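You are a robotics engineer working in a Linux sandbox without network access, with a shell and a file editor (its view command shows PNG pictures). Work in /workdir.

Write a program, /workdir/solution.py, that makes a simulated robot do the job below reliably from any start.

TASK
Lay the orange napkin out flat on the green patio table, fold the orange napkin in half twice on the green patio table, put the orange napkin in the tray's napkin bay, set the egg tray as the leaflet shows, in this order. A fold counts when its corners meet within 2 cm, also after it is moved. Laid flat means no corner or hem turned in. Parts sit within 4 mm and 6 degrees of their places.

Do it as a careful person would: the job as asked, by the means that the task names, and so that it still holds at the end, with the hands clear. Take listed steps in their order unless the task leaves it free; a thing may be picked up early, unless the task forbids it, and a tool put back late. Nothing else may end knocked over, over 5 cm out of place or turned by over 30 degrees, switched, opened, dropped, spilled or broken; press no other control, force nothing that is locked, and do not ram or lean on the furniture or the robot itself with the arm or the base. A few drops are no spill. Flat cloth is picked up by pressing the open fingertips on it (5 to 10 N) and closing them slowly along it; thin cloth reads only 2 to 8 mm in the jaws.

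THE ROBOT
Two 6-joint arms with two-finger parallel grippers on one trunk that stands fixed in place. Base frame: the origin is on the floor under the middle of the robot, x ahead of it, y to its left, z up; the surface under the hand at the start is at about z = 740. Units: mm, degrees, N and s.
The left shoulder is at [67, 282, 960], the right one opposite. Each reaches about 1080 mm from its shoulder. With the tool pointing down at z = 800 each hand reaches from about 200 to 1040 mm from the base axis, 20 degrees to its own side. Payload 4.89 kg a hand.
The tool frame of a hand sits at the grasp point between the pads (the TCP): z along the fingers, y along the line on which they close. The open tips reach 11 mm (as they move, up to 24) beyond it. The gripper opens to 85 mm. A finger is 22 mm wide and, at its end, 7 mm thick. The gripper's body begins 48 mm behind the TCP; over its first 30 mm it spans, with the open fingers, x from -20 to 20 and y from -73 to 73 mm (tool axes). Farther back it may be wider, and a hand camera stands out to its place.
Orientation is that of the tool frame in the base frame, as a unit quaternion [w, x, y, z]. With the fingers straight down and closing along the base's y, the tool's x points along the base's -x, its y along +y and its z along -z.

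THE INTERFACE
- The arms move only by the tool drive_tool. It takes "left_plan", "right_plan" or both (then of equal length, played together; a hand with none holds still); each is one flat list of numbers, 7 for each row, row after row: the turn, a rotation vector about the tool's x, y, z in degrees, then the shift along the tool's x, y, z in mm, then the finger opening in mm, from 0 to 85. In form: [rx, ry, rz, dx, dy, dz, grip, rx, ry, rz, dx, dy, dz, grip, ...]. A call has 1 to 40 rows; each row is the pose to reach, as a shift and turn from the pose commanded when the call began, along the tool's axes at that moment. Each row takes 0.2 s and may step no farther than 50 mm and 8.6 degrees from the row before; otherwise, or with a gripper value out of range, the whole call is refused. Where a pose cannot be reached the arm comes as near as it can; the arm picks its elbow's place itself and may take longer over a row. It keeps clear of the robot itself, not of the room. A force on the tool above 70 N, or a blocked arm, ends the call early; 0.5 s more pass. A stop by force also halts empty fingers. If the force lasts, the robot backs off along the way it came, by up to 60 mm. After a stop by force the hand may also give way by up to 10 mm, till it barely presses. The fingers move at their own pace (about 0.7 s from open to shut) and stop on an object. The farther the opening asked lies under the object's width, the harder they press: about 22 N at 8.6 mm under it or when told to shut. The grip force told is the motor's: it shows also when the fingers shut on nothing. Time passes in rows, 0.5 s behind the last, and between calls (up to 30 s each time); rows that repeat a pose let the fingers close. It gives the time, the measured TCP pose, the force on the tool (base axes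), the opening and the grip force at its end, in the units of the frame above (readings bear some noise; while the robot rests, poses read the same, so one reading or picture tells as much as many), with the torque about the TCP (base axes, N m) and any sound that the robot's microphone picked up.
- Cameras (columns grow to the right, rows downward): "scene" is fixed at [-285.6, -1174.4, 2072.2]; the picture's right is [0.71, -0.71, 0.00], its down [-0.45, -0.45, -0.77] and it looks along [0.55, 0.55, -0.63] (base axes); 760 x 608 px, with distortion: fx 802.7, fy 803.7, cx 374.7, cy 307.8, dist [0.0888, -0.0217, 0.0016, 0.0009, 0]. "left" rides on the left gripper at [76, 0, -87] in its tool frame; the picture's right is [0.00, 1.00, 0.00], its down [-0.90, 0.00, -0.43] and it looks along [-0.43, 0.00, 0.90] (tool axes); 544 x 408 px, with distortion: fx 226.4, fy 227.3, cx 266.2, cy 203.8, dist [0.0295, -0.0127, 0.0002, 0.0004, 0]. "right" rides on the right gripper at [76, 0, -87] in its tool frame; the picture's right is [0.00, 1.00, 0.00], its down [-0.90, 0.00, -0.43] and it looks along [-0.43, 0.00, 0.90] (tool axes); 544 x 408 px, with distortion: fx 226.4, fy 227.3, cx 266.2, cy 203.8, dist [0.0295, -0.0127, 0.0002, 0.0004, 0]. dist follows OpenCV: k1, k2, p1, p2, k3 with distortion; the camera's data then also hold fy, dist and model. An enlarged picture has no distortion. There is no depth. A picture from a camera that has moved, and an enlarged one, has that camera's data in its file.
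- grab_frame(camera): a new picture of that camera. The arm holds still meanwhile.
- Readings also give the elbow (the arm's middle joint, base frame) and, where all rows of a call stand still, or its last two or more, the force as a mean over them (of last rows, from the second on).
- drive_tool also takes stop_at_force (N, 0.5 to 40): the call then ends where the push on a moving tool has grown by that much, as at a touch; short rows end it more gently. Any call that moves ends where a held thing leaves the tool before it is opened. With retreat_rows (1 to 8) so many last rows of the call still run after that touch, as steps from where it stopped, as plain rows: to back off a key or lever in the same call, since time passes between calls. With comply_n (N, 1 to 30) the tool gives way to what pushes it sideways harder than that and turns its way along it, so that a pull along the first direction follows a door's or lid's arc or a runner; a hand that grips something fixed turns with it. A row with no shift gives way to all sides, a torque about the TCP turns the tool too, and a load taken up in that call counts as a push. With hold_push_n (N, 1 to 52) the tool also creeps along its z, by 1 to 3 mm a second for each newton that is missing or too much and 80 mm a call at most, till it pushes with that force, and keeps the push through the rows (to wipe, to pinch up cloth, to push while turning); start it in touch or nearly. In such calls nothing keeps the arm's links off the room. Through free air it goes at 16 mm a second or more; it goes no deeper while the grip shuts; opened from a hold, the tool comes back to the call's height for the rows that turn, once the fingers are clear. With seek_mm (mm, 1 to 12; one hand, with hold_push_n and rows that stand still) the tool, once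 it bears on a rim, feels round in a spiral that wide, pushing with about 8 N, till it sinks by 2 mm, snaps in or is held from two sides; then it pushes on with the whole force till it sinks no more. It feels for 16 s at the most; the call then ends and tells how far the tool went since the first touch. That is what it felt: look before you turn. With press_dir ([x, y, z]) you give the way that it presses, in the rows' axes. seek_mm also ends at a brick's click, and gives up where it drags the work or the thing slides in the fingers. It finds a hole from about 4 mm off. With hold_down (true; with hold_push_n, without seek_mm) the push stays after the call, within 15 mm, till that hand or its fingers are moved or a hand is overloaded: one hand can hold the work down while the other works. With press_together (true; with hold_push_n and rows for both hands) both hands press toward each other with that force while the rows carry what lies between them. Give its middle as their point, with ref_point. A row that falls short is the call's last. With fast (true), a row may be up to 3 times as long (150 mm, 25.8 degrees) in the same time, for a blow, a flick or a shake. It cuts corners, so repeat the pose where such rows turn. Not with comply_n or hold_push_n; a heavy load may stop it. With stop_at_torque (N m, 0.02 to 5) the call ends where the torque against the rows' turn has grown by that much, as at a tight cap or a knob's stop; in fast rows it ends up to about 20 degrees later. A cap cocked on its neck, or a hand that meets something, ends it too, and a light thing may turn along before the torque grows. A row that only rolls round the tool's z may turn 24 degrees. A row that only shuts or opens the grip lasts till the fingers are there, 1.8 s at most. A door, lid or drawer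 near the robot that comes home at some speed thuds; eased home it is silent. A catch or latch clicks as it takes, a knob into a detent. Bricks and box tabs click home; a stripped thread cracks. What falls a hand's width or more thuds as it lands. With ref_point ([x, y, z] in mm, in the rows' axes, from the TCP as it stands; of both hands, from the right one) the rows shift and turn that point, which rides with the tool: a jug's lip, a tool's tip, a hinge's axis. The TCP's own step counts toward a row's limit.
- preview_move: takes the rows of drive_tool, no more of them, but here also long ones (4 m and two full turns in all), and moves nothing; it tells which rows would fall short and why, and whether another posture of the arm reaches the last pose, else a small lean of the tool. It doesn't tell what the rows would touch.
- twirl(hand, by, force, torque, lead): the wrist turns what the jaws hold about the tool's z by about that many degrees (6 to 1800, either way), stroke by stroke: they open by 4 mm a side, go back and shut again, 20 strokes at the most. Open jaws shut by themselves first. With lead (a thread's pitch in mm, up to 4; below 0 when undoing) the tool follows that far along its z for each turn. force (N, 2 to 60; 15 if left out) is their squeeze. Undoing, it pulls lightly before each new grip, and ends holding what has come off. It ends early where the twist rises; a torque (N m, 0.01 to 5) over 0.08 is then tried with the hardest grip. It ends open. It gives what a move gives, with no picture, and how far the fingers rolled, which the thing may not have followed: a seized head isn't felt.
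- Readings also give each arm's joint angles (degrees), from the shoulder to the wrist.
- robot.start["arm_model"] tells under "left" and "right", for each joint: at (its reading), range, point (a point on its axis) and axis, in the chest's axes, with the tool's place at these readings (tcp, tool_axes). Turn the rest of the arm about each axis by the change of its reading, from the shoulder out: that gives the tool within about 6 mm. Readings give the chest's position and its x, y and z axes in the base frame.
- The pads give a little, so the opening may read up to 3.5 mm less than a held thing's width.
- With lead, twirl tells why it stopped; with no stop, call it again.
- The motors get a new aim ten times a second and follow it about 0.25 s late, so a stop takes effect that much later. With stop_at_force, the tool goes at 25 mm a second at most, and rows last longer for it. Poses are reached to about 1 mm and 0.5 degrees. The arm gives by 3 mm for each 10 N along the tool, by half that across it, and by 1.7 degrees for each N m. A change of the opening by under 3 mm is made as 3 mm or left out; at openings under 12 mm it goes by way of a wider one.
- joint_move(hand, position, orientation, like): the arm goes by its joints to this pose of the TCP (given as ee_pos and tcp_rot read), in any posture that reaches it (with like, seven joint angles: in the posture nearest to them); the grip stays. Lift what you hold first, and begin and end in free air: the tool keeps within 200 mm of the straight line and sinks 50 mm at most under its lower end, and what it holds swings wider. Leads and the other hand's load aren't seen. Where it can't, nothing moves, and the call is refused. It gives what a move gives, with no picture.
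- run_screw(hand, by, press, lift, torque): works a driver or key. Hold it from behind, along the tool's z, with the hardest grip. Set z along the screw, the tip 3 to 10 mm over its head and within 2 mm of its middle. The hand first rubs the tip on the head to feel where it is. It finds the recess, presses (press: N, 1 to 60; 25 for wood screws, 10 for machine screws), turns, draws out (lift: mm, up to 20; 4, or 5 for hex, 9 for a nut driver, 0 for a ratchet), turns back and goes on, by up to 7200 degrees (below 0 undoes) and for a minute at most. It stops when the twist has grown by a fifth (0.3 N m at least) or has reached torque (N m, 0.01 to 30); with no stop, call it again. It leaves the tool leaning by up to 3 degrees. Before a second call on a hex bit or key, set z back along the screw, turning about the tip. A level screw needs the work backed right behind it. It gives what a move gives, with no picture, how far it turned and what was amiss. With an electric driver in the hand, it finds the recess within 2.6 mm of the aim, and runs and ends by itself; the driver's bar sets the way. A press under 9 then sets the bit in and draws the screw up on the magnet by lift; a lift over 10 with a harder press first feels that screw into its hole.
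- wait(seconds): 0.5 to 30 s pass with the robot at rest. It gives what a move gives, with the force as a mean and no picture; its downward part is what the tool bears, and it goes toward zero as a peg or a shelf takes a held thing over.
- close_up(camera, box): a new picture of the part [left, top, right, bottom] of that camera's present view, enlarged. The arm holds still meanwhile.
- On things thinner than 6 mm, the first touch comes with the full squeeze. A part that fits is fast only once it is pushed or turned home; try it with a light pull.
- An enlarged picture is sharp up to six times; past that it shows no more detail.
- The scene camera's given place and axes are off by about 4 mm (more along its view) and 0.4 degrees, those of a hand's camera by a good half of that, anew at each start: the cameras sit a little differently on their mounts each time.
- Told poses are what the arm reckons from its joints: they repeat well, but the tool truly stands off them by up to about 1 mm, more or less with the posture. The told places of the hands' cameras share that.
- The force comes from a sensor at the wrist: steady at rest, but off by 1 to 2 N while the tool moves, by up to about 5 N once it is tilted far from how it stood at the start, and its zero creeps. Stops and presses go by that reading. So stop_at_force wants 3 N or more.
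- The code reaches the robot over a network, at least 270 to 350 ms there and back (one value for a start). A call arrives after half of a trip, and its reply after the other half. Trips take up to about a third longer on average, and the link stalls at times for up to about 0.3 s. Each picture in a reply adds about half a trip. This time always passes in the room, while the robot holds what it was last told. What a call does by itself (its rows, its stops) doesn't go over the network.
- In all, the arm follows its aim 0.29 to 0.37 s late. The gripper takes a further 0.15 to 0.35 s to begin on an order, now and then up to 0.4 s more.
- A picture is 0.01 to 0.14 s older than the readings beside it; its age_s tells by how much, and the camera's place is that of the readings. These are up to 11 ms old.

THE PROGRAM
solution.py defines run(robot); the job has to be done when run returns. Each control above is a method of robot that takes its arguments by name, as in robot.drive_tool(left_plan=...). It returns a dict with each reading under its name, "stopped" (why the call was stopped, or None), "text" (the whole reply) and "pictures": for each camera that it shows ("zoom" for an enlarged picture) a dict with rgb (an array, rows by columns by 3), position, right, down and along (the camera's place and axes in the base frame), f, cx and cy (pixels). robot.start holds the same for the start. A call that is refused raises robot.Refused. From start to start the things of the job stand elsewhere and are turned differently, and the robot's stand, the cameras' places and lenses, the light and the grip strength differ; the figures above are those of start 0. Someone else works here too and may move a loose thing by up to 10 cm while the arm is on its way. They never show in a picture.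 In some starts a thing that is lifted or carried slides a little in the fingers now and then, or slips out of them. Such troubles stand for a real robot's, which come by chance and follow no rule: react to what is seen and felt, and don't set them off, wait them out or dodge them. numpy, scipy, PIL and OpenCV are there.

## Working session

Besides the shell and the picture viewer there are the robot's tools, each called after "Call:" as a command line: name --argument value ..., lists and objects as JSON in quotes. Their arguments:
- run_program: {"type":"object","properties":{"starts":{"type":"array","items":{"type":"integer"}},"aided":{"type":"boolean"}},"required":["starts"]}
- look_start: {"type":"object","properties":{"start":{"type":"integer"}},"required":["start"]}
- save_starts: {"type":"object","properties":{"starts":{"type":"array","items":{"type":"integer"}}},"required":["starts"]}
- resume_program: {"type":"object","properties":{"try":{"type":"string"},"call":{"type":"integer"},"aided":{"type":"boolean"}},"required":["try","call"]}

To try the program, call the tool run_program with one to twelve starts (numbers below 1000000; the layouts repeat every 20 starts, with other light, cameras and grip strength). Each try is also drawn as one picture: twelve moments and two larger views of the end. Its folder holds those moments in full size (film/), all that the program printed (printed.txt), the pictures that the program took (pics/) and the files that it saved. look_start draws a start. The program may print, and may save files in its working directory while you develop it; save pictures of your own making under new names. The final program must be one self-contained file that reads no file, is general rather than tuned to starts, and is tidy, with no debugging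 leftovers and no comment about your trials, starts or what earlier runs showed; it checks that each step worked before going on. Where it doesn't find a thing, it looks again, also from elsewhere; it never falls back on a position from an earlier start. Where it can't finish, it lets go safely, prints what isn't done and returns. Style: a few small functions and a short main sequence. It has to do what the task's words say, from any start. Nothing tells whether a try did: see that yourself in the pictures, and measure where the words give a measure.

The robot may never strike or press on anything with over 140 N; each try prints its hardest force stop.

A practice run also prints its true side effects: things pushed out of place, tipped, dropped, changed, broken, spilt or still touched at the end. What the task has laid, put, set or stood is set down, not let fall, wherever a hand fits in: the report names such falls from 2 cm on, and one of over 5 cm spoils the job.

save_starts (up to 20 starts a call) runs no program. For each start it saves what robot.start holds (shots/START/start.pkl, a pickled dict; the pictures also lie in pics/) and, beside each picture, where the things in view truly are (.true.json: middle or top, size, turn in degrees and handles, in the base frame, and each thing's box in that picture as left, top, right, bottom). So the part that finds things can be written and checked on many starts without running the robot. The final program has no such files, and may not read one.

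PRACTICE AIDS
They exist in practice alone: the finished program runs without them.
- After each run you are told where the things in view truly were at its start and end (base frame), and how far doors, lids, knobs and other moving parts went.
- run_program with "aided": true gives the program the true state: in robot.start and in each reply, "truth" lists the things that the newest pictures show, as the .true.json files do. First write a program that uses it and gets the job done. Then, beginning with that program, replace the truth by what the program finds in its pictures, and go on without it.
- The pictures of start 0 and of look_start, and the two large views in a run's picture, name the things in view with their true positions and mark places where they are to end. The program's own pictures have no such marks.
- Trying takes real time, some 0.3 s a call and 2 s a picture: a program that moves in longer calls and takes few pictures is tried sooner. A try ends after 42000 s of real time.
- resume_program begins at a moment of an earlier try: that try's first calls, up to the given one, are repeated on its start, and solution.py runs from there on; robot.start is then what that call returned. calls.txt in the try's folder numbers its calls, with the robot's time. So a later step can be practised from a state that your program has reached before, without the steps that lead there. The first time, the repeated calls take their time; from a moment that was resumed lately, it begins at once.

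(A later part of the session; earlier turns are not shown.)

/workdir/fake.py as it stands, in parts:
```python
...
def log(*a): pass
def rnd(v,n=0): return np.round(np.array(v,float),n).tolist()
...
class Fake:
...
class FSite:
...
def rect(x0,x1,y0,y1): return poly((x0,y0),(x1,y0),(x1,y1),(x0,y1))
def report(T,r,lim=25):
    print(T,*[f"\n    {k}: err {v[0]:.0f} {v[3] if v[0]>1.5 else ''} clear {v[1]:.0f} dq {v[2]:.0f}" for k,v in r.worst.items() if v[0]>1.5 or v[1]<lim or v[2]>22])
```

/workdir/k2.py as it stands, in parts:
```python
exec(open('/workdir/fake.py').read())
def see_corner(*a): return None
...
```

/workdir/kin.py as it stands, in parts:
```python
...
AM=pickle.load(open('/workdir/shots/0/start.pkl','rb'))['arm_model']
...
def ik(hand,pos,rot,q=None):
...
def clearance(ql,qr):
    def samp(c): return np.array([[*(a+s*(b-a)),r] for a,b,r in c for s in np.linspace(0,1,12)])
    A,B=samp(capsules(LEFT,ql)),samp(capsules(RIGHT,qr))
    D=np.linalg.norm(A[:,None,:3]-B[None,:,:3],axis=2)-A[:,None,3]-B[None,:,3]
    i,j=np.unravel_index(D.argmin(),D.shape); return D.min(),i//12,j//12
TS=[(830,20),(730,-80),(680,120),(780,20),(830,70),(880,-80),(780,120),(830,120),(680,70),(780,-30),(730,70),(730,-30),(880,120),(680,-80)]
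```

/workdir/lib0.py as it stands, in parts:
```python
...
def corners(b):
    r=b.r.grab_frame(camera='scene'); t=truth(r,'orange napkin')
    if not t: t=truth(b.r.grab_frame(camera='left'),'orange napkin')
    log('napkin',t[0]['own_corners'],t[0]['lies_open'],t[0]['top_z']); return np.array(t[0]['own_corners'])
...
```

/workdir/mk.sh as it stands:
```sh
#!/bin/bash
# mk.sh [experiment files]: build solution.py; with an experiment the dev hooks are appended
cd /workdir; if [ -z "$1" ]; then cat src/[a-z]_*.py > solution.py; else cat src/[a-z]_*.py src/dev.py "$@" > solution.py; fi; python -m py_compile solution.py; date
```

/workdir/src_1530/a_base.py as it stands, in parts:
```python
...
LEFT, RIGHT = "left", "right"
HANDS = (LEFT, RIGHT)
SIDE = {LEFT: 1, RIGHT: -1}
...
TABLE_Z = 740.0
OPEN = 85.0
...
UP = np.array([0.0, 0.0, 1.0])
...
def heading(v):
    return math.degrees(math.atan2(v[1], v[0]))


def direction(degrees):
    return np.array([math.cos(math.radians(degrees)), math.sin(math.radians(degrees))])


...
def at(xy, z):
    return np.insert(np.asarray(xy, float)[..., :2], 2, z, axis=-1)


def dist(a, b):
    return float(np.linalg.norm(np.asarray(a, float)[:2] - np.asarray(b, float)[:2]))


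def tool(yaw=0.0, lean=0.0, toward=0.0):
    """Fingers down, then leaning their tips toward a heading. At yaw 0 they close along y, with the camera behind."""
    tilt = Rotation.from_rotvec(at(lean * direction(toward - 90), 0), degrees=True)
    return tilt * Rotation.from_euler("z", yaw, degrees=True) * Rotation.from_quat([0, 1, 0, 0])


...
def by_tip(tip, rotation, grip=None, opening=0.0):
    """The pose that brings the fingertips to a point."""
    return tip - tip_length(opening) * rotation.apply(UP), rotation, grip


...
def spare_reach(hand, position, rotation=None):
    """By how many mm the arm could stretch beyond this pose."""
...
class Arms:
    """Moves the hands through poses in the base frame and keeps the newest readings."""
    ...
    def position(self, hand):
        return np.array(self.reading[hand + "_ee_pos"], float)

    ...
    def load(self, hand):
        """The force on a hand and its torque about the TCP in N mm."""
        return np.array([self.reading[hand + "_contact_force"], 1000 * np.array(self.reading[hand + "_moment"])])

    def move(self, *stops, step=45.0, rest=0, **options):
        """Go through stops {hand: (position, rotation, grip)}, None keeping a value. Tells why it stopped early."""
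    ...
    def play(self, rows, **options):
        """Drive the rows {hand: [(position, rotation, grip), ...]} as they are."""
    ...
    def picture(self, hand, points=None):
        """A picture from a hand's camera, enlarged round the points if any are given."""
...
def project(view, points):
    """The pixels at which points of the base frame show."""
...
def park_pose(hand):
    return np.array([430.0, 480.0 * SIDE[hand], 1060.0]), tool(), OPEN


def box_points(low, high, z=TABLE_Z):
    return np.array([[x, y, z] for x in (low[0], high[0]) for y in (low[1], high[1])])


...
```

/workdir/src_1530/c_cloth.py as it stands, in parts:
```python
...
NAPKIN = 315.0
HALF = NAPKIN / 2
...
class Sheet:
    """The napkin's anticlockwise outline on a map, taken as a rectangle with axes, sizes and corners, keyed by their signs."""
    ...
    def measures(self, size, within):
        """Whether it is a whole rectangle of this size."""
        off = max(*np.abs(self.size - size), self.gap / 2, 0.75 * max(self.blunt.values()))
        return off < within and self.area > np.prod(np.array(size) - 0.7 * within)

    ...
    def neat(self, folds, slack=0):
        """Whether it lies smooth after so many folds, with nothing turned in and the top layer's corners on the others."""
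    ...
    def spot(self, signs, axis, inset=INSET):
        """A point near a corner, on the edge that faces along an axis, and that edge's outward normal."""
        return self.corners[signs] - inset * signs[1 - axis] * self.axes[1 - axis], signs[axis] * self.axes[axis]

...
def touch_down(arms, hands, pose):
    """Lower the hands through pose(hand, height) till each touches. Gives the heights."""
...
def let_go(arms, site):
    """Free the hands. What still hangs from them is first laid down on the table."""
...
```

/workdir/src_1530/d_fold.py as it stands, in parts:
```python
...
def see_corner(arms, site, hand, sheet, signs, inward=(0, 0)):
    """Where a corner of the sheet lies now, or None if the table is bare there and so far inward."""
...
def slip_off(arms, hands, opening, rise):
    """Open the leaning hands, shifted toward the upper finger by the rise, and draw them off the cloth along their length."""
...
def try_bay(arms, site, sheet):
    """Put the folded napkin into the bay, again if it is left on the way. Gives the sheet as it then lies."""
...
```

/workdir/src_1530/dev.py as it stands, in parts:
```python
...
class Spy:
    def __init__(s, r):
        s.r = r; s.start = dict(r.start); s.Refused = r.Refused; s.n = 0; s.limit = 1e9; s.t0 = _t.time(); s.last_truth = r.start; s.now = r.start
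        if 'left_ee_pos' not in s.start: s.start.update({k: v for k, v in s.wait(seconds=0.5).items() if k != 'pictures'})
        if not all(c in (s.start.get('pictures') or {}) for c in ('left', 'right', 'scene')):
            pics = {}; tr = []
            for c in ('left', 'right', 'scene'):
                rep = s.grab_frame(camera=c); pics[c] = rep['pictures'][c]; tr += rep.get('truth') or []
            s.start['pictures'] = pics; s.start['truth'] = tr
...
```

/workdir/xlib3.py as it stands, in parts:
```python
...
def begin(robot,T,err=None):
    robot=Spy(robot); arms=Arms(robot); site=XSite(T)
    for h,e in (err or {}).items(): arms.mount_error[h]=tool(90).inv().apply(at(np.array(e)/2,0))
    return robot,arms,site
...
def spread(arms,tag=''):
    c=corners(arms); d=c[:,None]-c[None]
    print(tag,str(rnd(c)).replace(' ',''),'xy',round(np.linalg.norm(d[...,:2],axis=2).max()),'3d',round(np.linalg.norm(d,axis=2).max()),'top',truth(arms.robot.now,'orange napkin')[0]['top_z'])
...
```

```bash
cd /workdir && cat > k5.py <<'EOF'
exec(open('/workdir/kin.py').read())
def rot(h,lean,splay):
    return Rotation.from_euler("xy",[-splay,-lean],degrees=True)*tool(-90*SIDE[h])
print(rot(LEFT,45,15).apply(UP), rot(LEFT,45,15).apply([0,1,0]), rot(LEFT,45,15).apply([1,0,0]))
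for h in HANDS: print(AM[h]['range'])
for T in sorted(set(TS)):
    front,lane=T[0]-355,T[1]+10
    for half,sp in ((135,0),(58,15)):
      out=[]
      for lean,x,z in ((45,front-30,725),(35,front-30,725),(45,front-10,741),(0,front+130,880),(-45,front+262,757),(-30,front+262,760)):
        qs={};r=[]
        for h in HANDS:
            R=rot(h,lean,sp*SIDE[h]); p=by_tip(np.array([x,lane+half*SIDE[h],z]),R)[0]
            q=None
            for a in np.linspace(0,1,5):
                p0=np.array([500,300*SIDE[h],1000.]); q,e=ik(h,p0+a*(p-p0),rot(h,lean*a,sp*SIDE[h]*a),q)
            qs[h]=q; r.append(f"{spare_reach(h,p,R):4.0f}{'*' if e>2 else ' '}")
        out.append(''.join(r)+f"c{clearance(qs[LEFT],qs[RIGHT])[0]:3.0f}")
      print(T,half,' | '.join(out))
EOF
python k5.py
```

```text
[ 0.6830127  -0.25881905 -0.6830127 ] [7.07106781e-01 2.91433544e-16 7.07106781e-01] [ 0.1830127   0.96592583 -0.1830127 ]
[[-170.0, 170.0], [-95.0, 112.0], [0.0, 0.0], [2.0, 164.0], [-66.0, 273.0], [-170.0, 170.0], [-175.0, 175.0]]
[[-170.0, 170.0], [-95.0, 112.0], [0.0, 0.0], [2.0, 164.0], [-66.0, 273.0], [-170.0, 170.0], [-175.0, 175.0]]
(680, -80) 135  552  668 c135 |  559  689 c186 |  552  672 c166 |  357  433 c186 |   94  145 c186 |  157  211 c186
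(680, -80) 58  522  641 c 97 |  534  664 c 96 |  523  646 c 97 |  360  436 c 96 |  102  151 c 96 |  162  216 c 97
(680, 70) 135  674* 543 c151 |  697* 549 c184 |  679  542 c185 |  437  351 c186 |  148   90 c186 |  214  152 c186
(680, 70) 58  648* 513 c101 |  672  524 c 96 |  654  514 c 97 |  440  353 c 96 |  154   97 c 96 |  219  157 c 97
(680, 120) 135  694* 496 c126 |  731* 500 c146 |  706* 495 c137 |  455  318 c186 |  160   66 c186 |  227  127 c186
(680, 120) 58  679* 466 c 58 |  712* 476 c117 |  689* 466 c 68 |  458  319 c 97 |  166   74 c 96 |  232  132 c 97
(730, -80) 135  536  648 c165 |  541  663 c186 |  534  649 c181 |  321  392 c186 |   49   96 c186 |  112  163 c186
(730, -80) 58  508  625 c 97 |  517  641 c 96 |  506  626 c 96 |  323  394 c 96 |   56  103 c 96 |  117  168 c 96
(730, -30) 135  579  612 c 55 |  587  622 c148 |  577  610 c 94 |  349  369 c186 |   68   82 c186 |  133  147 c186
(730, -30) 58  552  585 c 37 |  562  598 c 96 |  551  585 c 75 |  352  372 c 96 |   75   88 c 96 |  138  152 c 97
(730, 70) 135  655  527 c186 |  671  532 c186 |  656  525 c186 |  396  315 c186 |   99   44 c186 |  166  107 c186
(730, 70) 58  632  499 c 96 |  649  507 c 96 |  634  497 c 96 |  398  317 c 96 |  105   52 c 96 |  171  113 c 96
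(780, -30) 135  556  587 c 96 |  560  593 c179 |  552  583 c133 |  309  328 c186 |   21   34 c186 |   86  100 c186
(780, -30) 58  531  563 c 80 |  538  571 c 96 |  528  560 c 96 |  311  331 c 96 |   28   40 c 96 |   91  105 c 96
(780, 20) 135  595  548 c106 |  601  552 c184 |  591  544 c139 |  333  304 c186 |   37   17 c186 |  103   82 c186
(780, 20) 58  571  523 c 88 |  579  529 c 96 |  568  519 c 96 |  335  306 c 96 |   43   24 c 96 |  108   87 c 96
(780, 120) 135  659* 463 c186 |  672  464 c186 |  658  459 c186 |  369  248 c186 |   61  -23*c264 |  129   40 c186
(780, 120) 58  643* 436 c 97 |  656  441 c 96 |  642  433 c 96 |  371  249 c 96 |   67  -15*c130 |  133   45 c 96
(830, 20) 135  565  521 c142 |  567  522 c186 |  559  515 c172 |  290  263 c186 |  -12* -30*c254 |   55   36 c186
(830, 20) 58  544  498 c 96 |  547  501 c 96 |  538  492 c 96 |  292  265 c 96 |   -5  -23*c144 |   60   41 c 96
(830, 70) 135  598  482 c186 |  601  481 c186 |  592  476 c186 |  309  238 c186 |    1  -48*c273 |   69   16 c186
(830, 70) 58  579  457 c 96 |  584  459 c 96 |  574  452 c 96 |  310  239 c 96 |    7  -41*c160 |   73   22 c 96
(830, 120) 135  627  440 c186 |  631  439 c186 |  621  434 c186 |  324  210 c186 |   11  -68*c292 |   80   -5 c186
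(830, 120) 58  611  415 c 96 |  617  417 c 96 |  606  409 c 96 |  325  211 c 97 |   17  -61*c182 |   84    0 c 96
(880, -80) 135  461  556 c186 |  458  554 c186 |  453  548 c186 |  202  260 c186 |  -91* -50*c290 |  -26*  18 c279
(880, -80) 58  438  538 c 96 |  437  538 c 96 |  431  530 c 96 |  203  262 c 96 |  -84* -44*c183 |  -21*  22 c136
(880, 120) 135  589  414 c186 |  587  411 c186 |  580  406 c186 |  277  171 c186 |  -38*-114*c296 |   30  -50*c303
(880, 120) 58  574  389 c 96 |  574  389 c 96 |  566  383 c 96 |  279  171 c 97 |  -32*-107*c210 |   34  -45*c206
```

```bash
cd /workdir && grep -n "def clear_lane" -A42 src/e_parts.py; python - <<'EOF'
import pickle
s=pickle.load(open('/workdir/shots/0/start.pkl','rb'))
print(s['text'][:200] if 'text' in s else s.keys())
EOF
cat shots/0/pics/*scene.true.json | python -c "
import json,sys
d=json.load(sys.stdin)
for t in (d if isinstance(d,list) else d.get('things',d)): print(str(t)[:330])" | head -30
```

```text
202:def clear_lane(arms, site):
203-    """Move the parts that stand in the napkin's way to the right end of the table."""
204-    def aside(xy):
205-        return site.lane - 570 < xy[1] < site.lane - 315 and spare_reach(RIGHT, at(xy, 830)) > 30
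206-    strangers, calibrated = [], False
207-    for _ in range(14):
208-        site.survey(arms, RIGHT)
209-        close = [t for t in site.things if -290 < t.xy[1] - site.lane < 200 and all(dist(t.xy, xy) > 25 for xy in strangers)]
210-        if not calibrated and site.things:
211-            mark = min(site.things, key=lambda t: dist(t.xy, arm_base(RIGHT)) + 500 * (t.colour != "blue"))
212-            calibrated = calibrate(arms, RIGHT, lambda yaw: examine(arms, site, RIGHT, mark, yaw))
213-        if not close:
214-            return
215-        for thing in sorted(close, key=lambda t: t.xy[1]):
216-            noted = thing.xy
217-            if examine(arms, site, RIGHT, thing) is None:
218-                strangers.append(noted)
219-                break
220-            shift_part(arms, site, RIGHT, thing, site.free_spot(thing, thing.xy, 62, aside))
221-    raise Unfinished("there is no room for the napkin")
222-
223-
224-def handy_spot(site, thing):
225-    """A roomy spot in the middle of the table, which both hands reach."""
226-    def between(xy):
227-        return hand_for(xy) == LEFT and spare_reach(RIGHT, at(xy, 830)) > 30
228-    return site.free_spot(thing, np.array([site.front + 130, site.lane - 50]), 110 if thing.tilt else 80, between)
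229-
230-
231-def fetch(arms, site, name):
232-    """Find a part and make it ready for the left hand: in its reach and, unless it is an egg, upright."""
233-    for _ in range(8):
234-        hand, thing = find_part(arms, site, name)
235-        awkward = thing.tilt and (abs(wrapped(thing.toward - 90)) > 30 or site.room(thing.xy, thing) < 90)
236-        if hand == RIGHT or awkward or site.tray.covers(thing.xy):
237-            shift_part(arms, site, hand, thing, handy_spot(site, thing))
238-        elif thing.tilt and name != "egg":
239-            stand_up(arms, site, thing)
240-        else:
241-            return thing
242-    raise Unfinished(f"the {name} could not be picked up")
243-
244-
time: 0.0
left_ee_pos: [661.4, 318.4, 1016.4]
left_tcp_rot: [0.0, 0.0, 1.0, 0.0]
left_contact_force: [0.0, 0.0, 0.0]
left_moment: [0.0, 0.0, 0.0]
left_width: 85.1
left_grasp_force: 0.0
left_joint angl
{'name': 'orange napkin', 'centre': [758.0, 88.0, 759.0], 'corners': [[822.0, 161.0, 741.0], [687.0, 131.0, 741.0], [662.0, 52.0, 741.0], [841.0, -4.0, 746.0]], 'top_z': 800.0, 'own_corners': [[736.0, 119.0, 741.0], [662.0, 52.0, 741.0], [827.0, 41.0, 743.0], [822.0, 161.0, 741.0]], 'lies_open': 0.24, 'box': [287, 282, 366, 332]
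{'name': 'green patio table', 'top': [830.0, 20.0, 740.0], 'size': [1190.0, 710.0], 'yaw': -90.0}
{'name': "tray's napkin bay", 'top': [749.0, 358.0, 746.0], 'size': [206.0, 206.0], 'yaw': -90.0}
{'name': 'egg cup', 'centre': [898.0, -261.0, 762.0], 'size': [46.0, 46.0, 44.0], 'yaw': 42.0, 'tilt': 0, 'foot_top_z': [740.0, 784.0], 'box': [446, 329, 465, 354]}
{'name': 'boiled egg', 'centre': [829.0, -152.0, 768.0], 'size': [43.0, 43.0, 56.0], 'yaw': 159.0, 'tilt': 0, 'foot_top_z': [740.0, 796.0], 'box': [395, 322, 412, 342]}
{'name': 'egg cup', 'centre': [566.0, -128.0, 762.0], 'size': [46.0, 46.0, 44.0], 'yaw': 35.0, 'tilt': 0, 'foot_top_z': [740.0, 784.0], 'box': [307, 367, 327, 394]}
{'name': 'boiled egg', 'centre': [707.0, -256.0, 768.0], 'size': [43.0, 43.0, 56.0], 'yaw': -109.0, 'tilt': 0, 'foot_top_z': [740.0, 796.0], 'box': [390, 366, 408, 388]}
{'name': 'salt pot', 'centre': [631.0, -278.0, 767.0], 'size': [30.0, 30.0, 54.0], 'yaw': 36.0, 'tilt': 0, 'foot_top_z': [740.0, 794.0], 'box': [376, 388, 389, 411]}
{'name': 'pepper pot', 'centre': [705.0, -164.0, 767.0], 'size': [30.0, 30.0, 54.0], 'yaw': -84.0, 'tilt': 0, 'foot_top_z': [740.0, 794.0], 'box': [364, 348, 377, 370]}
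{'name': 'honey pot', 'centre': [526.0, -371.0, 762.0], 'size': [44.0, 44.0, 44.0], 'yaw': -28.0, 'tilt': 0, 'foot_top_z': [740.0, 784.0], 'box': [368, 433, 389, 463]}
{'name': 'honey pot lid', 'centre': [703.0, -458.0, 756.0], 'size': [46.0, 46.0, 32.0], 'yaw': -135.0, 'tilt': 0, 'foot_top_z': [740.0, 772.0], 'box': [453, 422, 474, 440]}
{'name': 'egg tray', 'centre': [688.0, 358.0, 753.0], 'size': [224.0, 346.0, 26.0], 'yaw': -90.0, 'tilt': 0, 'foot_top_z': [740.0, 766.0], 'box': [213, 228, 291, 259]}
```

```bash
cd /workdir && cat > k5.py <<'EOF'
exec(open('/workdir/kin.py').read())
def rot(h,lean,splay,cam):
    return Rotation.from_euler("xy",[-splay,-lean],degrees=True)*tool(cam*90*SIDE[h])
for T in [(680,70),(680,120),(730,70),(780,120),(730,-80),(730,-30),(830,120),(880,-80),(680,-80)]:
    front,lane=T[0]-355,T[1]+10
    y=lane-np.clip(lane,-15,55); sw=-np.clip(y/5,-12,14)
    for half,sp,cam in ((135,0,1),(58,14,-1)):
      out=[]
      for lean,x,z in ((45,front-25,725),(45,front+15,725),(45,front-10,741),(0,front+130,880),(-45,front+262,757),(-30,front+262,760),(-20,front+262,760)):
        qs={};r=[]
        for h in HANDS:
            R=rot(h,lean,sw+sp*SIDE[h],cam); p=by_tip(np.array([x,y+half*SIDE[h],z]),R)[0]
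            q=None
            for a in np.linspace(0,1,7):
                p0=np.array([500,300*SIDE[h],1000.]); q,e=ik(h,p0+a*(p-p0),rot(h,lean*a,(sw+sp*SIDE[h])*a,cam*a),q)
            qs[h]=q; r.append(f"{spare_reach(h,p,R):4.0f}{'*' if e>2 else ' '}")
            if e>2 and lean>0: print('     ',h,np.round(q))
        out.append(''.join(r)+f"c{clearance(qs[LEFT],qs[RIGHT])[0]:3.0f}")
      print(T,half,' | '.join(out))
EOF
python k5.py
```

```text
(680, 70) 135  620  605 c 10 |  604  591 c 39 |  622  607 c 50 |  398  399 c 59 |  123  123 c 59 |  187  188 c 59 |  232  233 c 59
(680, 70) 58  591  569 c -5 |  578  557 c 25 |  594  573 c 31 |  396  400 c 96 |  123  131 c 96 |  187  193 c 96 |  231  235 c 96
(680, 120) 135  635  583 c  9 |  617  570 c 39 |  636  586 c 48 |  403  399 c 68 |  129  127 c 68 |  193  190 c 68 |  237  234 c 68
(680, 120) 58  611  541 c -1 |  596  529 c 27 |  613  545 c 34 |  397  401 c 96 |  122  141 c 96 |  186  199 c 96 |  231  238 c 96
(730, 70) 135  600  587 c 48 |  580  568 c 59 |  600  587 c 59 |  360  360 c 59 |   75   76 c 59 |  140  141 c 59 |  186  187 c 59
(730, 70) 58  574  554 c 33 |  557  537 c 68 |  575  555 c 68 |  358  361 c 96 |   76   84 c 96 |  140  146 c 96 |  185  189 c 96
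(780, 120) 135  584  544 c 68 |  559  523 c 68 |  582  544 c 68 |  324  319 c 68 |   34   32 c 68 |   99   97 c 68 |  145  141 c 68
(780, 120) 58  568  505 c 77 |  545  485 c 96 |  566  505 c 96 |  318  320 c 96 |   27   47 c 96 |   92  106 c 96 |  139  146 c 96
(730, -80) 135  576  606 c 48 |  559  585 c 64 |  578  605 c 64 |  362  361 c 64 |   79   78 c 64 |  144  142 c 64 |  188  188 c 64
(730, -80) 58  538  584 c 36 |  522  566 c 70 |  540  584 c 71 |  363  356 c 96 |   92   73 c 96 |  152  138 c 96 |  193  183 c 96
(730, -30) 135  592  595 c 48 |  574  576 c 58 |  593  595 c 58 |  360  360 c 58 |   75   75 c 58 |  140  140 c 58 |  186  186 c 58
(730, -30) 58  562  567 c 32 |  546  549 c 67 |  564  568 c 68 |  360  359 c 96 |   80   78 c 96 |  143  142 c 96 |  187  186 c 96
(830, 120) 135  553  518 c 68 |  525  493 c 68 |  549  515 c 68 |  282  277 c 68 |  -14* -15*c144 |   52   49 c 68 |   97   94 c 68
(830, 120) 58  539  479 c 96 |  514  456 c 96 |  536  477 c 96 |  276  278 c 96 |  -21*  -1 c116 |   45   59 c 96 |   92   99 c 96
(880, -80) 135  495  514 c 64 |  468  485 c 64 |  491  509 c 64 |  236  236 c 64 |  -64* -65*c172 |    1    1 c 64 |   47   47 c 64
(880, -80) 58  461  501 c 96 |  435  473 c 96 |  458  496 c 96 |  236  231 c 96 |  -52* -70*c173 |   10   -4 c 96 |   52   43 c 96
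(680, -80) 135  593  628 c 11 |  580  611 c 40 |  597  629 c 50 |  401  400 c 64 |  127  125 c 64 |  190  189 c 64 |  235  234 c 64
(680, -80) 58  554  602 c  1 |  542  588 c 28 |  558  604 c 36 |  403  395 c 96 |  139  120 c 96 |  198  184 c 96 |  239  229 c 96
```

```bash
cd /workdir && cat > x9.py <<'EOF'
OVERHANG, BITE = 32.0, 22.0
def slide(arms, spots, pivot, turn, place):
    def pose(hand, height, share=0.0):
        point, yaw = spots[hand]
        arm = dist(point, pivot) * direction(heading(point - pivot) + share * turn)
        return by_tip(at(pivot + share * (place - pivot) + arm, TABLE_Z + height), tool(yaw + share * turn), 56, 56)
    arms.move(*({**{h: park_pose(h) for h in HANDS}, **{h: pose(h, height) for h in spots}} for height in (130, 30)))
    floor = touch_down(arms, spots, pose)
    count = math.ceil(max(abs(turn) / 3.5, dist(place, pivot) / 8)) + 1
    arms.play({h: [pose(h, floor[h], share) for share in (0, 0, *np.linspace(0, 1, count), 1)] for h in spots}, hold_push_n=5)
    arms.move({h: (arms.position(h) + 100 * UP, None, None) for h in spots})
def slide_to_edge(arms, site, sheet, turn):
    axis = int(turn != 0); along, wide = sheet.axes[1 - axis], sheet.size[axis]
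    place = np.array([site.front - OVERHANG + wide / 2, site.lane - np.clip(site.lane, -15, 55)])
    if turn:
        spots = {h: (sheet.middle + 10 * sheet.axes[0] + SIDE[h] * 110 * sheet.axes[1], 90) for h in HANDS}
    else:
        spots = {h: (sheet.spot((-1, SIDE[h]), 0, 52)[0] + 52 * sheet.axes[0], 0) for h in HANDS}
    slide(arms, spots, sheet.middle, turn - heading(sheet.axes[0]), place)
    return see_napkin(arms, site)
class EFold:
    def __init__(self, sheet, layers):
        self.sheet, self.layers, ahead = sheet, layers, sheet.axes[0]
        self.starts = {h: sheet.spot((-1, SIDE[h]), 0, 22)[0] + BITE * ahead for h in HANDS}
        self.ends = {h: sheet.spot((1, SIDE[h]), 0, 22)[0] - BITE * ahead for h in HANDS}
    def rotation(self, hand, lean):
        splay = 15 * SIDE[hand] * (self.layers - 1) - np.clip(self.sheet.middle[1] / 5, -12, 14)
        return Rotation.from_euler("xy", [-splay, -lean], degrees=True) * tool(90 * SIDE[hand] * (3 - 2 * self.layers))
    def scoop(self, hand, back, height, opening):
        rotation = self.rotation(hand, 40)
        lower = at(self.starts[hand] - [back, 0], TABLE_Z + height)
        return by_tip(lower + opening / 2 * at(direction(0) * math.cos(math.radians(40)), math.sin(math.radians(40))), rotation, opening, opening)
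    def pose(self, hand, degrees, last):
        start, end = self.starts[hand], self.ends[hand]
        cos, sin = direction(degrees)
        height = 4 + (10 + 2 * self.layers) * degrees / 180 + 0.22 * dist(start, end) * (1 - abs(cos) + sin)
        tip = at((start + end) / 2 + cos * (start - end) / 2, TABLE_Z + height)
        return by_tip(tip, self.rotation(hand, np.interp(degrees, (0, 30, 150), (40, 40, -last))))
    def swing(self, arms, first, last):
        lean = next((lean for lean in (42, 34, 26, 20) if min(spare_reach(h, *self.pose(h, 180, lean)[:2]) for h in HANDS) > 20), 14)
        steps = np.linspace(first, last, abs(last - first) // 15 + 1)[1:]
        return arms.move(*({h: self.pose(h, degrees, lean) for h in HANDS} for degrees in steps), step=20)
def scene(arms, p, half=110):
    v = arms.robot.start['pictures']['scene']; px = project(v, box_points(np.array(p[:2]) - half, np.array(p[:2]) + half, 760))
    arms.robot.close_up(camera='scene', box=[int(x) for x in (*px.min(0), *px.max(0))])
def edge_fold(arms, site, sheet, layers):
    f = EFold(sheet, layers); log('starts', {h: rnd(f.starts[h]) for h in HANDS}, 'ends', {h: rnd(f.ends[h]) for h in HANDS})
    arms.move(*({h: f.scoop(h, *stop) for h in HANDS} for stop in ((-20, 120, OPEN), (34, 40, OPEN), (34, -42, OPEN))))
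    for h in HANDS: arms.picture(h)
    arms.move(*({h: f.scoop(h, *stop) for h in HANDS} for stop in ((12, -42, OPEN), (0, 3, OPEN))), step=12); spread(arms, 'scooped')
    arms.play({h: [f.scoop(h, 0, 4, w) for w in (*np.linspace(OPEN, 0, 9), 0, 0, 0)] for h in HANDS}); spread(arms, 'gripped')
    for h in HANDS: arms.picture(h)
    scene(arms, f.starts[RIGHT])
    f.swing(arms, 0, 135); scene(arms, sheet.middle, 200)
    for h in HANDS:
        corner = see_corner(arms, site, h, sheet, (1, SIDE[h]))
        if corner is not None and dist(corner, sheet.corners[1, SIDE[h]]) < 30: f.ends[h] += corner - sheet.corners[1, SIDE[h]]
    f.swing(arms, 135, 180); spread(arms, 'landed'); scene(arms, f.ends[RIGHT])
    slip_off(arms, HANDS, 24, 0); spread(arms, 'released')
    let_go(arms, site)
    return see_napkin(arms, site)
def run(robot):
    robot, arms, site = begin(robot, (780, 120))
    sheet = see_napkin(arms, site); spread(arms, 'flat')
    sheet = slide_to_edge(arms, site, sheet, 0); spread(arms, 'slid'); scene(arms, sheet.corners[-1, -1])
    sheet = edge_fold(arms, site, sheet, 1); sheet.neat(0); spread(arms, 'fold1'); scene(arms, sheet.middle, 180)
    if not sheet.measures((HALF, NAPKIN), 30): return
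    sheet = slide_to_edge(arms, site, sheet, -90); spread(arms, 'turned'); scene(arms, sheet.corners[-1, -1])
    sheet = edge_fold(arms, site, sheet, 2); spread(arms, 'fold2'); scene(arms, sheet.middle, 120)
    if not sheet.measures((HALF, HALF), 30): return
    slide(arms, {LEFT: (sheet.middle + [15, -15], 45)}, sheet.middle, -90 - heading(sheet.axes[0]), site.spread + [0, -40]); spread(arms, 'turned2')
    sheet = see_napkin(arms, site); print(sheet.neat(2)); scene(arms, sheet.middle, 120)
    sheet = try_bay(arms, site, sheet); print(sheet.neat(2)); spread(arms, 'BAY')
EOF
cat > k6.py <<'EOF'
exec(open('/workdir/fake.py').read())
src=open('/workdir/x9.py').read(); exec(src[:src.index('def scene')])
def S(o): return Sheet(None,o)
def see_napkin(a,s): return None
for T in [(680,70),(680,120),(730,70),(780,120),(730,-80),(730,-30),(830,120),(880,-80),(830,20)]:
    s=FSite(T); r=Fake(); a=Arms(r); a.move({h:park_pose(h) for h in HANDS}); f=s.front; y=s.lane-np.clip(s.lane,-15,55)
    def ef(sheet,layers):
        F=EFold(sheet,layers)
        a.move(*({h: F.scoop(h, *stop) for h in HANDS} for stop in ((-20, 120, OPEN), (34, 40, OPEN), (34, -42, OPEN))))
        a.move(*({h: F.scoop(h, *stop) for h in HANDS} for stop in ((12, -42, OPEN), (0, 3, OPEN))), step=12)
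        a.play({h: [F.scoop(h, 0, 4, w) for w in (*np.linspace(OPEN, 0, 9), 0, 0, 0)] for h in HANDS})
        F.swing(a,0,135); F.swing(a,135,180); slip_off(a,HANDS,24,0); a.move({h:park_pose(h) for h in HANDS})
    slide_to_edge(a,s,S(rect(f+30,f+348,s.lane-159,s.lane+159)),0)
    a.move({h:park_pose(h) for h in HANDS})
    ef(S(rect(f-32,f+286,y-159,y+159)),1); report(T,r); r.worst={}
    slide_to_edge(a,s,S(rect(f+125,f+286,y-159,y+159)),-90); a.move({h:park_pose(h) for h in HANDS})
    ef(S(rect(f-32,f+286,y-80,y+80)),2); report('  second',r)
EOF
python k6.py
```

```text
(680, 70)
  second
(680, 120)
  second
(730, 70)
  second
(780, 120)
  second 
    slip_off/ef: err 3 ('l', [725.0, 134.0, 883.0], [10.0, 69.0, 18.0, 46.0, 82.0, -83.0]) clear 96 dq 5
(730, -80)
  second
(730, -30)
  second
(830, 120) 
    ef: err 0  clear 72 dq 25 
    slip_off/ef: err 10 ('l', [769.0, 199.0, 885.0], [10.0, 72.0, 11.0, 48.0, 98.0, 98.0]) clear 72 dq 6
  second 
    ef: err 0  clear 90 dq 25 
    slip_off/ef: err 14 ('l', [769.0, 134.0, 888.0], [10.0, 74.0, 9.0, 50.0, 84.0, -82.0]) clear 96 dq 6
(880, -80)
  second
(830, 20) 
    ef: err 0  clear 62 dq 26 
    slip_off/ef: err 15 ('l', [769.0, 137.0, 886.0], [10.0, 74.0, 9.0, 49.0, 84.0, 98.0]) clear 62 dq 6
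  second 
    ef: err 0  clear 90 dq 23 
    slip_off/ef: err 6 ('l', [768.0, 72.0, 887.0], [10.0, 70.0, 16.0, 55.0, 70.0, -81.0]) clear 97 dq 4
```

```bash
cd /workdir && sed -i 's/for h in HANDS) > 20), 14)/for h in HANDS) > 45), 14)/' x9.py && ./mk.sh xlib3.py x9.py && sed -n 95,102p runs/035_start68/calls.txt | cut -c1-150; grep -n "^#9[6-9]\|^#10[01]" -A2 runs/035_start68/log.txt | cut -c1-220
```

```text
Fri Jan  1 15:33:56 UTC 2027
95 246.5 s drive_tool
96 251.3 s drive_tool
97 253.7 s drive_tool
98 256.1 s drive_tool
99 256.5 s close_up
100 261.2 s drive_tool
101 263.5 s drive_tool
102 265.3 s drive_tool
129:#96 stroke t=251.3 r=1225 L[743.0, 249.7, 760.7] F[0.2, -1.3, 4.7] w57.6 g1.6  [[768, -37, 750], [459, -32, 751], [456, 278, 741], [771, 271, 741]]
130:#97 stroke t=253.7 r=1235 L[742.9, 248.8, 889.1] F[0.2, -0.6, -0.7] w56.9 g0.1  [[768, -37, 750], [459, -32, 751], [456, 278, 741], [765, 266, 754]]
131:#98 bring t=256.1 r=1241 L[694.1, 108.0, 1161.6] F[0.7, -1.0, -0.2] w84.7 g0.1 R[429.7, -479.9, 1060.3] F[0.1, 0.4, 0.5] w85.2 g0.0 
132:#99 see_napkin close_up [[768, -37, 750], [459, -32, 751], [456, 278, 741], [765, 266, 754]] 0.99 754.0
133-   sheet [318, 317] area 0.989 gap 8 blunt [4, 0, 1, 6] turn 0 [[454, -41], [454, 276], [769, -38], [769, 274]]
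134-   neat 0 dent 5 short [[-2, 2], [-3, -2], [-1, 1], [2, -3]] sc [33, 34, 33, 33]
135:#100 pinch t=261.2 r=1252 L[760.5, 256.0, 798.7] F[0.9, -0.8, 0.2] w36.5 g0.0 R[759.0, -19.5, 799.2] F[0.0, 0.0, 0.2] w36.7 g0.0  [[768, -37, 750], [459, -32, 751], [456, 278, 741], [765, 266, 754]] M[0.09, 0.14, 0.0
136:#101 touch_down t=263.5 r=1256 L[759.3, 255.8, 771.1] F[0.5, -0.5, 0.3] w36.5 g0.0 R[759.9, -20.2, 771.0] F[0.1, 0.0, 0.7] w36.7 g0.1  [[768, -37, 750], [459, -32, 751], [456, 278, 741], [765, 266, 754]]
137-#102 touch_down t=265.3 r=1265 L[759.2, 256.1, 763.9] F[0.7, -0.3, 1.9] w36.5 g0.3 STOP stopped in row 4 (left hand): touch [[768, -37, 750], [459, -32, 751], [456, 278, 741], [764, 265, 755]]
138-#103 touch_down t=267.1 r=1278 R[759.8, -19.6, 764.5] F[-0.2, 0.1, 1.6] w36.7 g0.2 STOP stopped in row 4 (right hand): touch [[767, -37, 751], [459, -32, 751], [456, 278, 741], [764, 265, 755]]
```

Call:
resume_program --try "035_start68" --call 99 --aided true

```text
start 68: the program ran to its end; ended at 435 s after 84 calls; force stops 0; side effects: none; picture: runs/036_start68/film.png
truly, at the start (base frame, mm): orange napkin middle [702.0, 106.0, 760.0], its own corners [[666.0, 139.0, 741.0], [618.0, 57.0, 742.0], [776.0, 68.0, 741.0], [788.0, 201.0, 741.0]], 27% lying open; green patio table top [780.0, 120.0, 740.0], turned -90.0 degrees; tray's napkin bay top [699.0, 458.0, 746.0], turned -90.0 degrees; egg cup middle [637.0, -420.0, 762.0], turned -152.0 degrees; boiled egg middle [573.0, -244.0, 768.0], turned -92.0 degrees; egg cup middle [583.0, -129.0, 762.0], turned 8.0 degrees; boiled egg middle [611.0, -42.0, 768.0], turned 0.0 degrees; salt pot middle [499.0, -23.0, 767.0], turned -25.0 degrees; pepper pot middle [479.0, -130.0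, 767.0], turned -6.0 degrees; honey pot middle [511.0, -296.0, 762.0], turned -95.0 degrees; honey pot lid middle [831.0, -302.0, 756.0], turned -8.0 degrees; egg tray middle [638.0, 458.0, 753.0], turned -90.0 degrees; leaflet middle [994.0, -152.0, 873.0], turned -92.0 degrees
truly, at the end (base frame, mm): orange napkin middle [706.0, 453.0, 749.0], its own corners [[651.0, 373.0, 754.0], [650.0, 371.0, 755.0], [631.0, 369.0, 759.0], [633.0, 372.0, 756.0]], 27% lying open; green patio table top [780.0, 120.0, 740.0], turned -90.0 degrees; tray's napkin bay top [699.0, 458.0, 746.0], turned -90.0 degrees; egg cup middle [637.0, -420.0, 762.0], turned -152.0 degrees; boiled egg middle [573.0, -244.0, 768.0], turned -92.0 degrees; egg cup middle [651.0, -190.0, 762.0], turned -8.0 degrees; boiled egg middle [651.0, -289.0, 768.0], turned -30.0 degrees; salt pot middle [580.0, -359.0, 767.0], turned -25.0 degrees; pepper pot middle [496.0, -191.0, 767.0], turned -7.0 degrees; honey pot middle [511.0, -296.0, 762.0], turned -95.0 degrees; honey pot lid middle [831.0, -302.0, 756.0], turned -8.0 degrees; egg tray middle [638.0, 458.0, 753.0], turned -90.0 degrees; divider board middle [585.0, -613.0, 776.0], turned -90.0 degrees; cane plate middle [498.0, -660.0, 757.0], turned -90.0 degrees; grooved shelf board middle [635.0, -660.0, 776.0], turned -90.0 degrees; divider board middle [585.0, -707.0, 776.0], turned -90.0 degrees
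flat [[768,-37,750],[459,-32,751],[456,278,741],[765,266,754]] xy 443 3d 443 top 754.0
slid [[712,-78,750],[401,-72,746],[400,237,734],[709,229,755]] xy 443 3d 444 top 755.0
scooped [[712,-78,750],[415,-65,767],[404,235,761],[709,229,755]] xy 439 3d 439 top 767.0
gripped [[706,-83,750],[415,-61,757],[405,230,768],[708,226,755]] xy 434 3d 435 top 768.0
landed [[705,-83,750],[690,-65,767],[708,233,779],[708,226,754]] xy 316 3d 317 top 779.0
released [[708,-83,746],[711,-73,747],[726,229,754],[723,225,751]] xy 313 3d 313 top 756.0
fold1 [[708,-83,746],[711,-73,747],[726,229,754],[723,225,751]] xy 313 3d 313 top 756.0
turned [[404,-1,743],[414,-3,745],[719,-4,754],[715,-2,751]] xy 315 3d 315 top 755.0
scooped [[409,0,755],[415,0,751],[719,-4,754],[715,-2,751]] xy 310 3d 310 top 768.0
gripped [[412,2,761],[412,0,761],[717,-2,754],[713,0,751]] xy 305 3d 305 top 764.0
landed [[708,18,774],[707,16,771],[716,-2,755],[713,0,752]] xy 22 3d 29 top 774.0
released [[720,12,750],[719,11,750],[718,-3,751],[714,-1,748]] xy 15 3d 15 top 756.0
fold2 [[720,12,750],[719,11,750],[718,-3,751],[714,-1,748]] xy 15 3d 15 top 756.0
turned2 [[555,8,750],[555,8,749],[542,9,750],[543,12,748]] xy 13 3d 13 top 754.0
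False
False
BAY [[651,373,754],[650,371,755],[631,369,759],[633,372,756]] xy 20 3d 21 top 765.0
```

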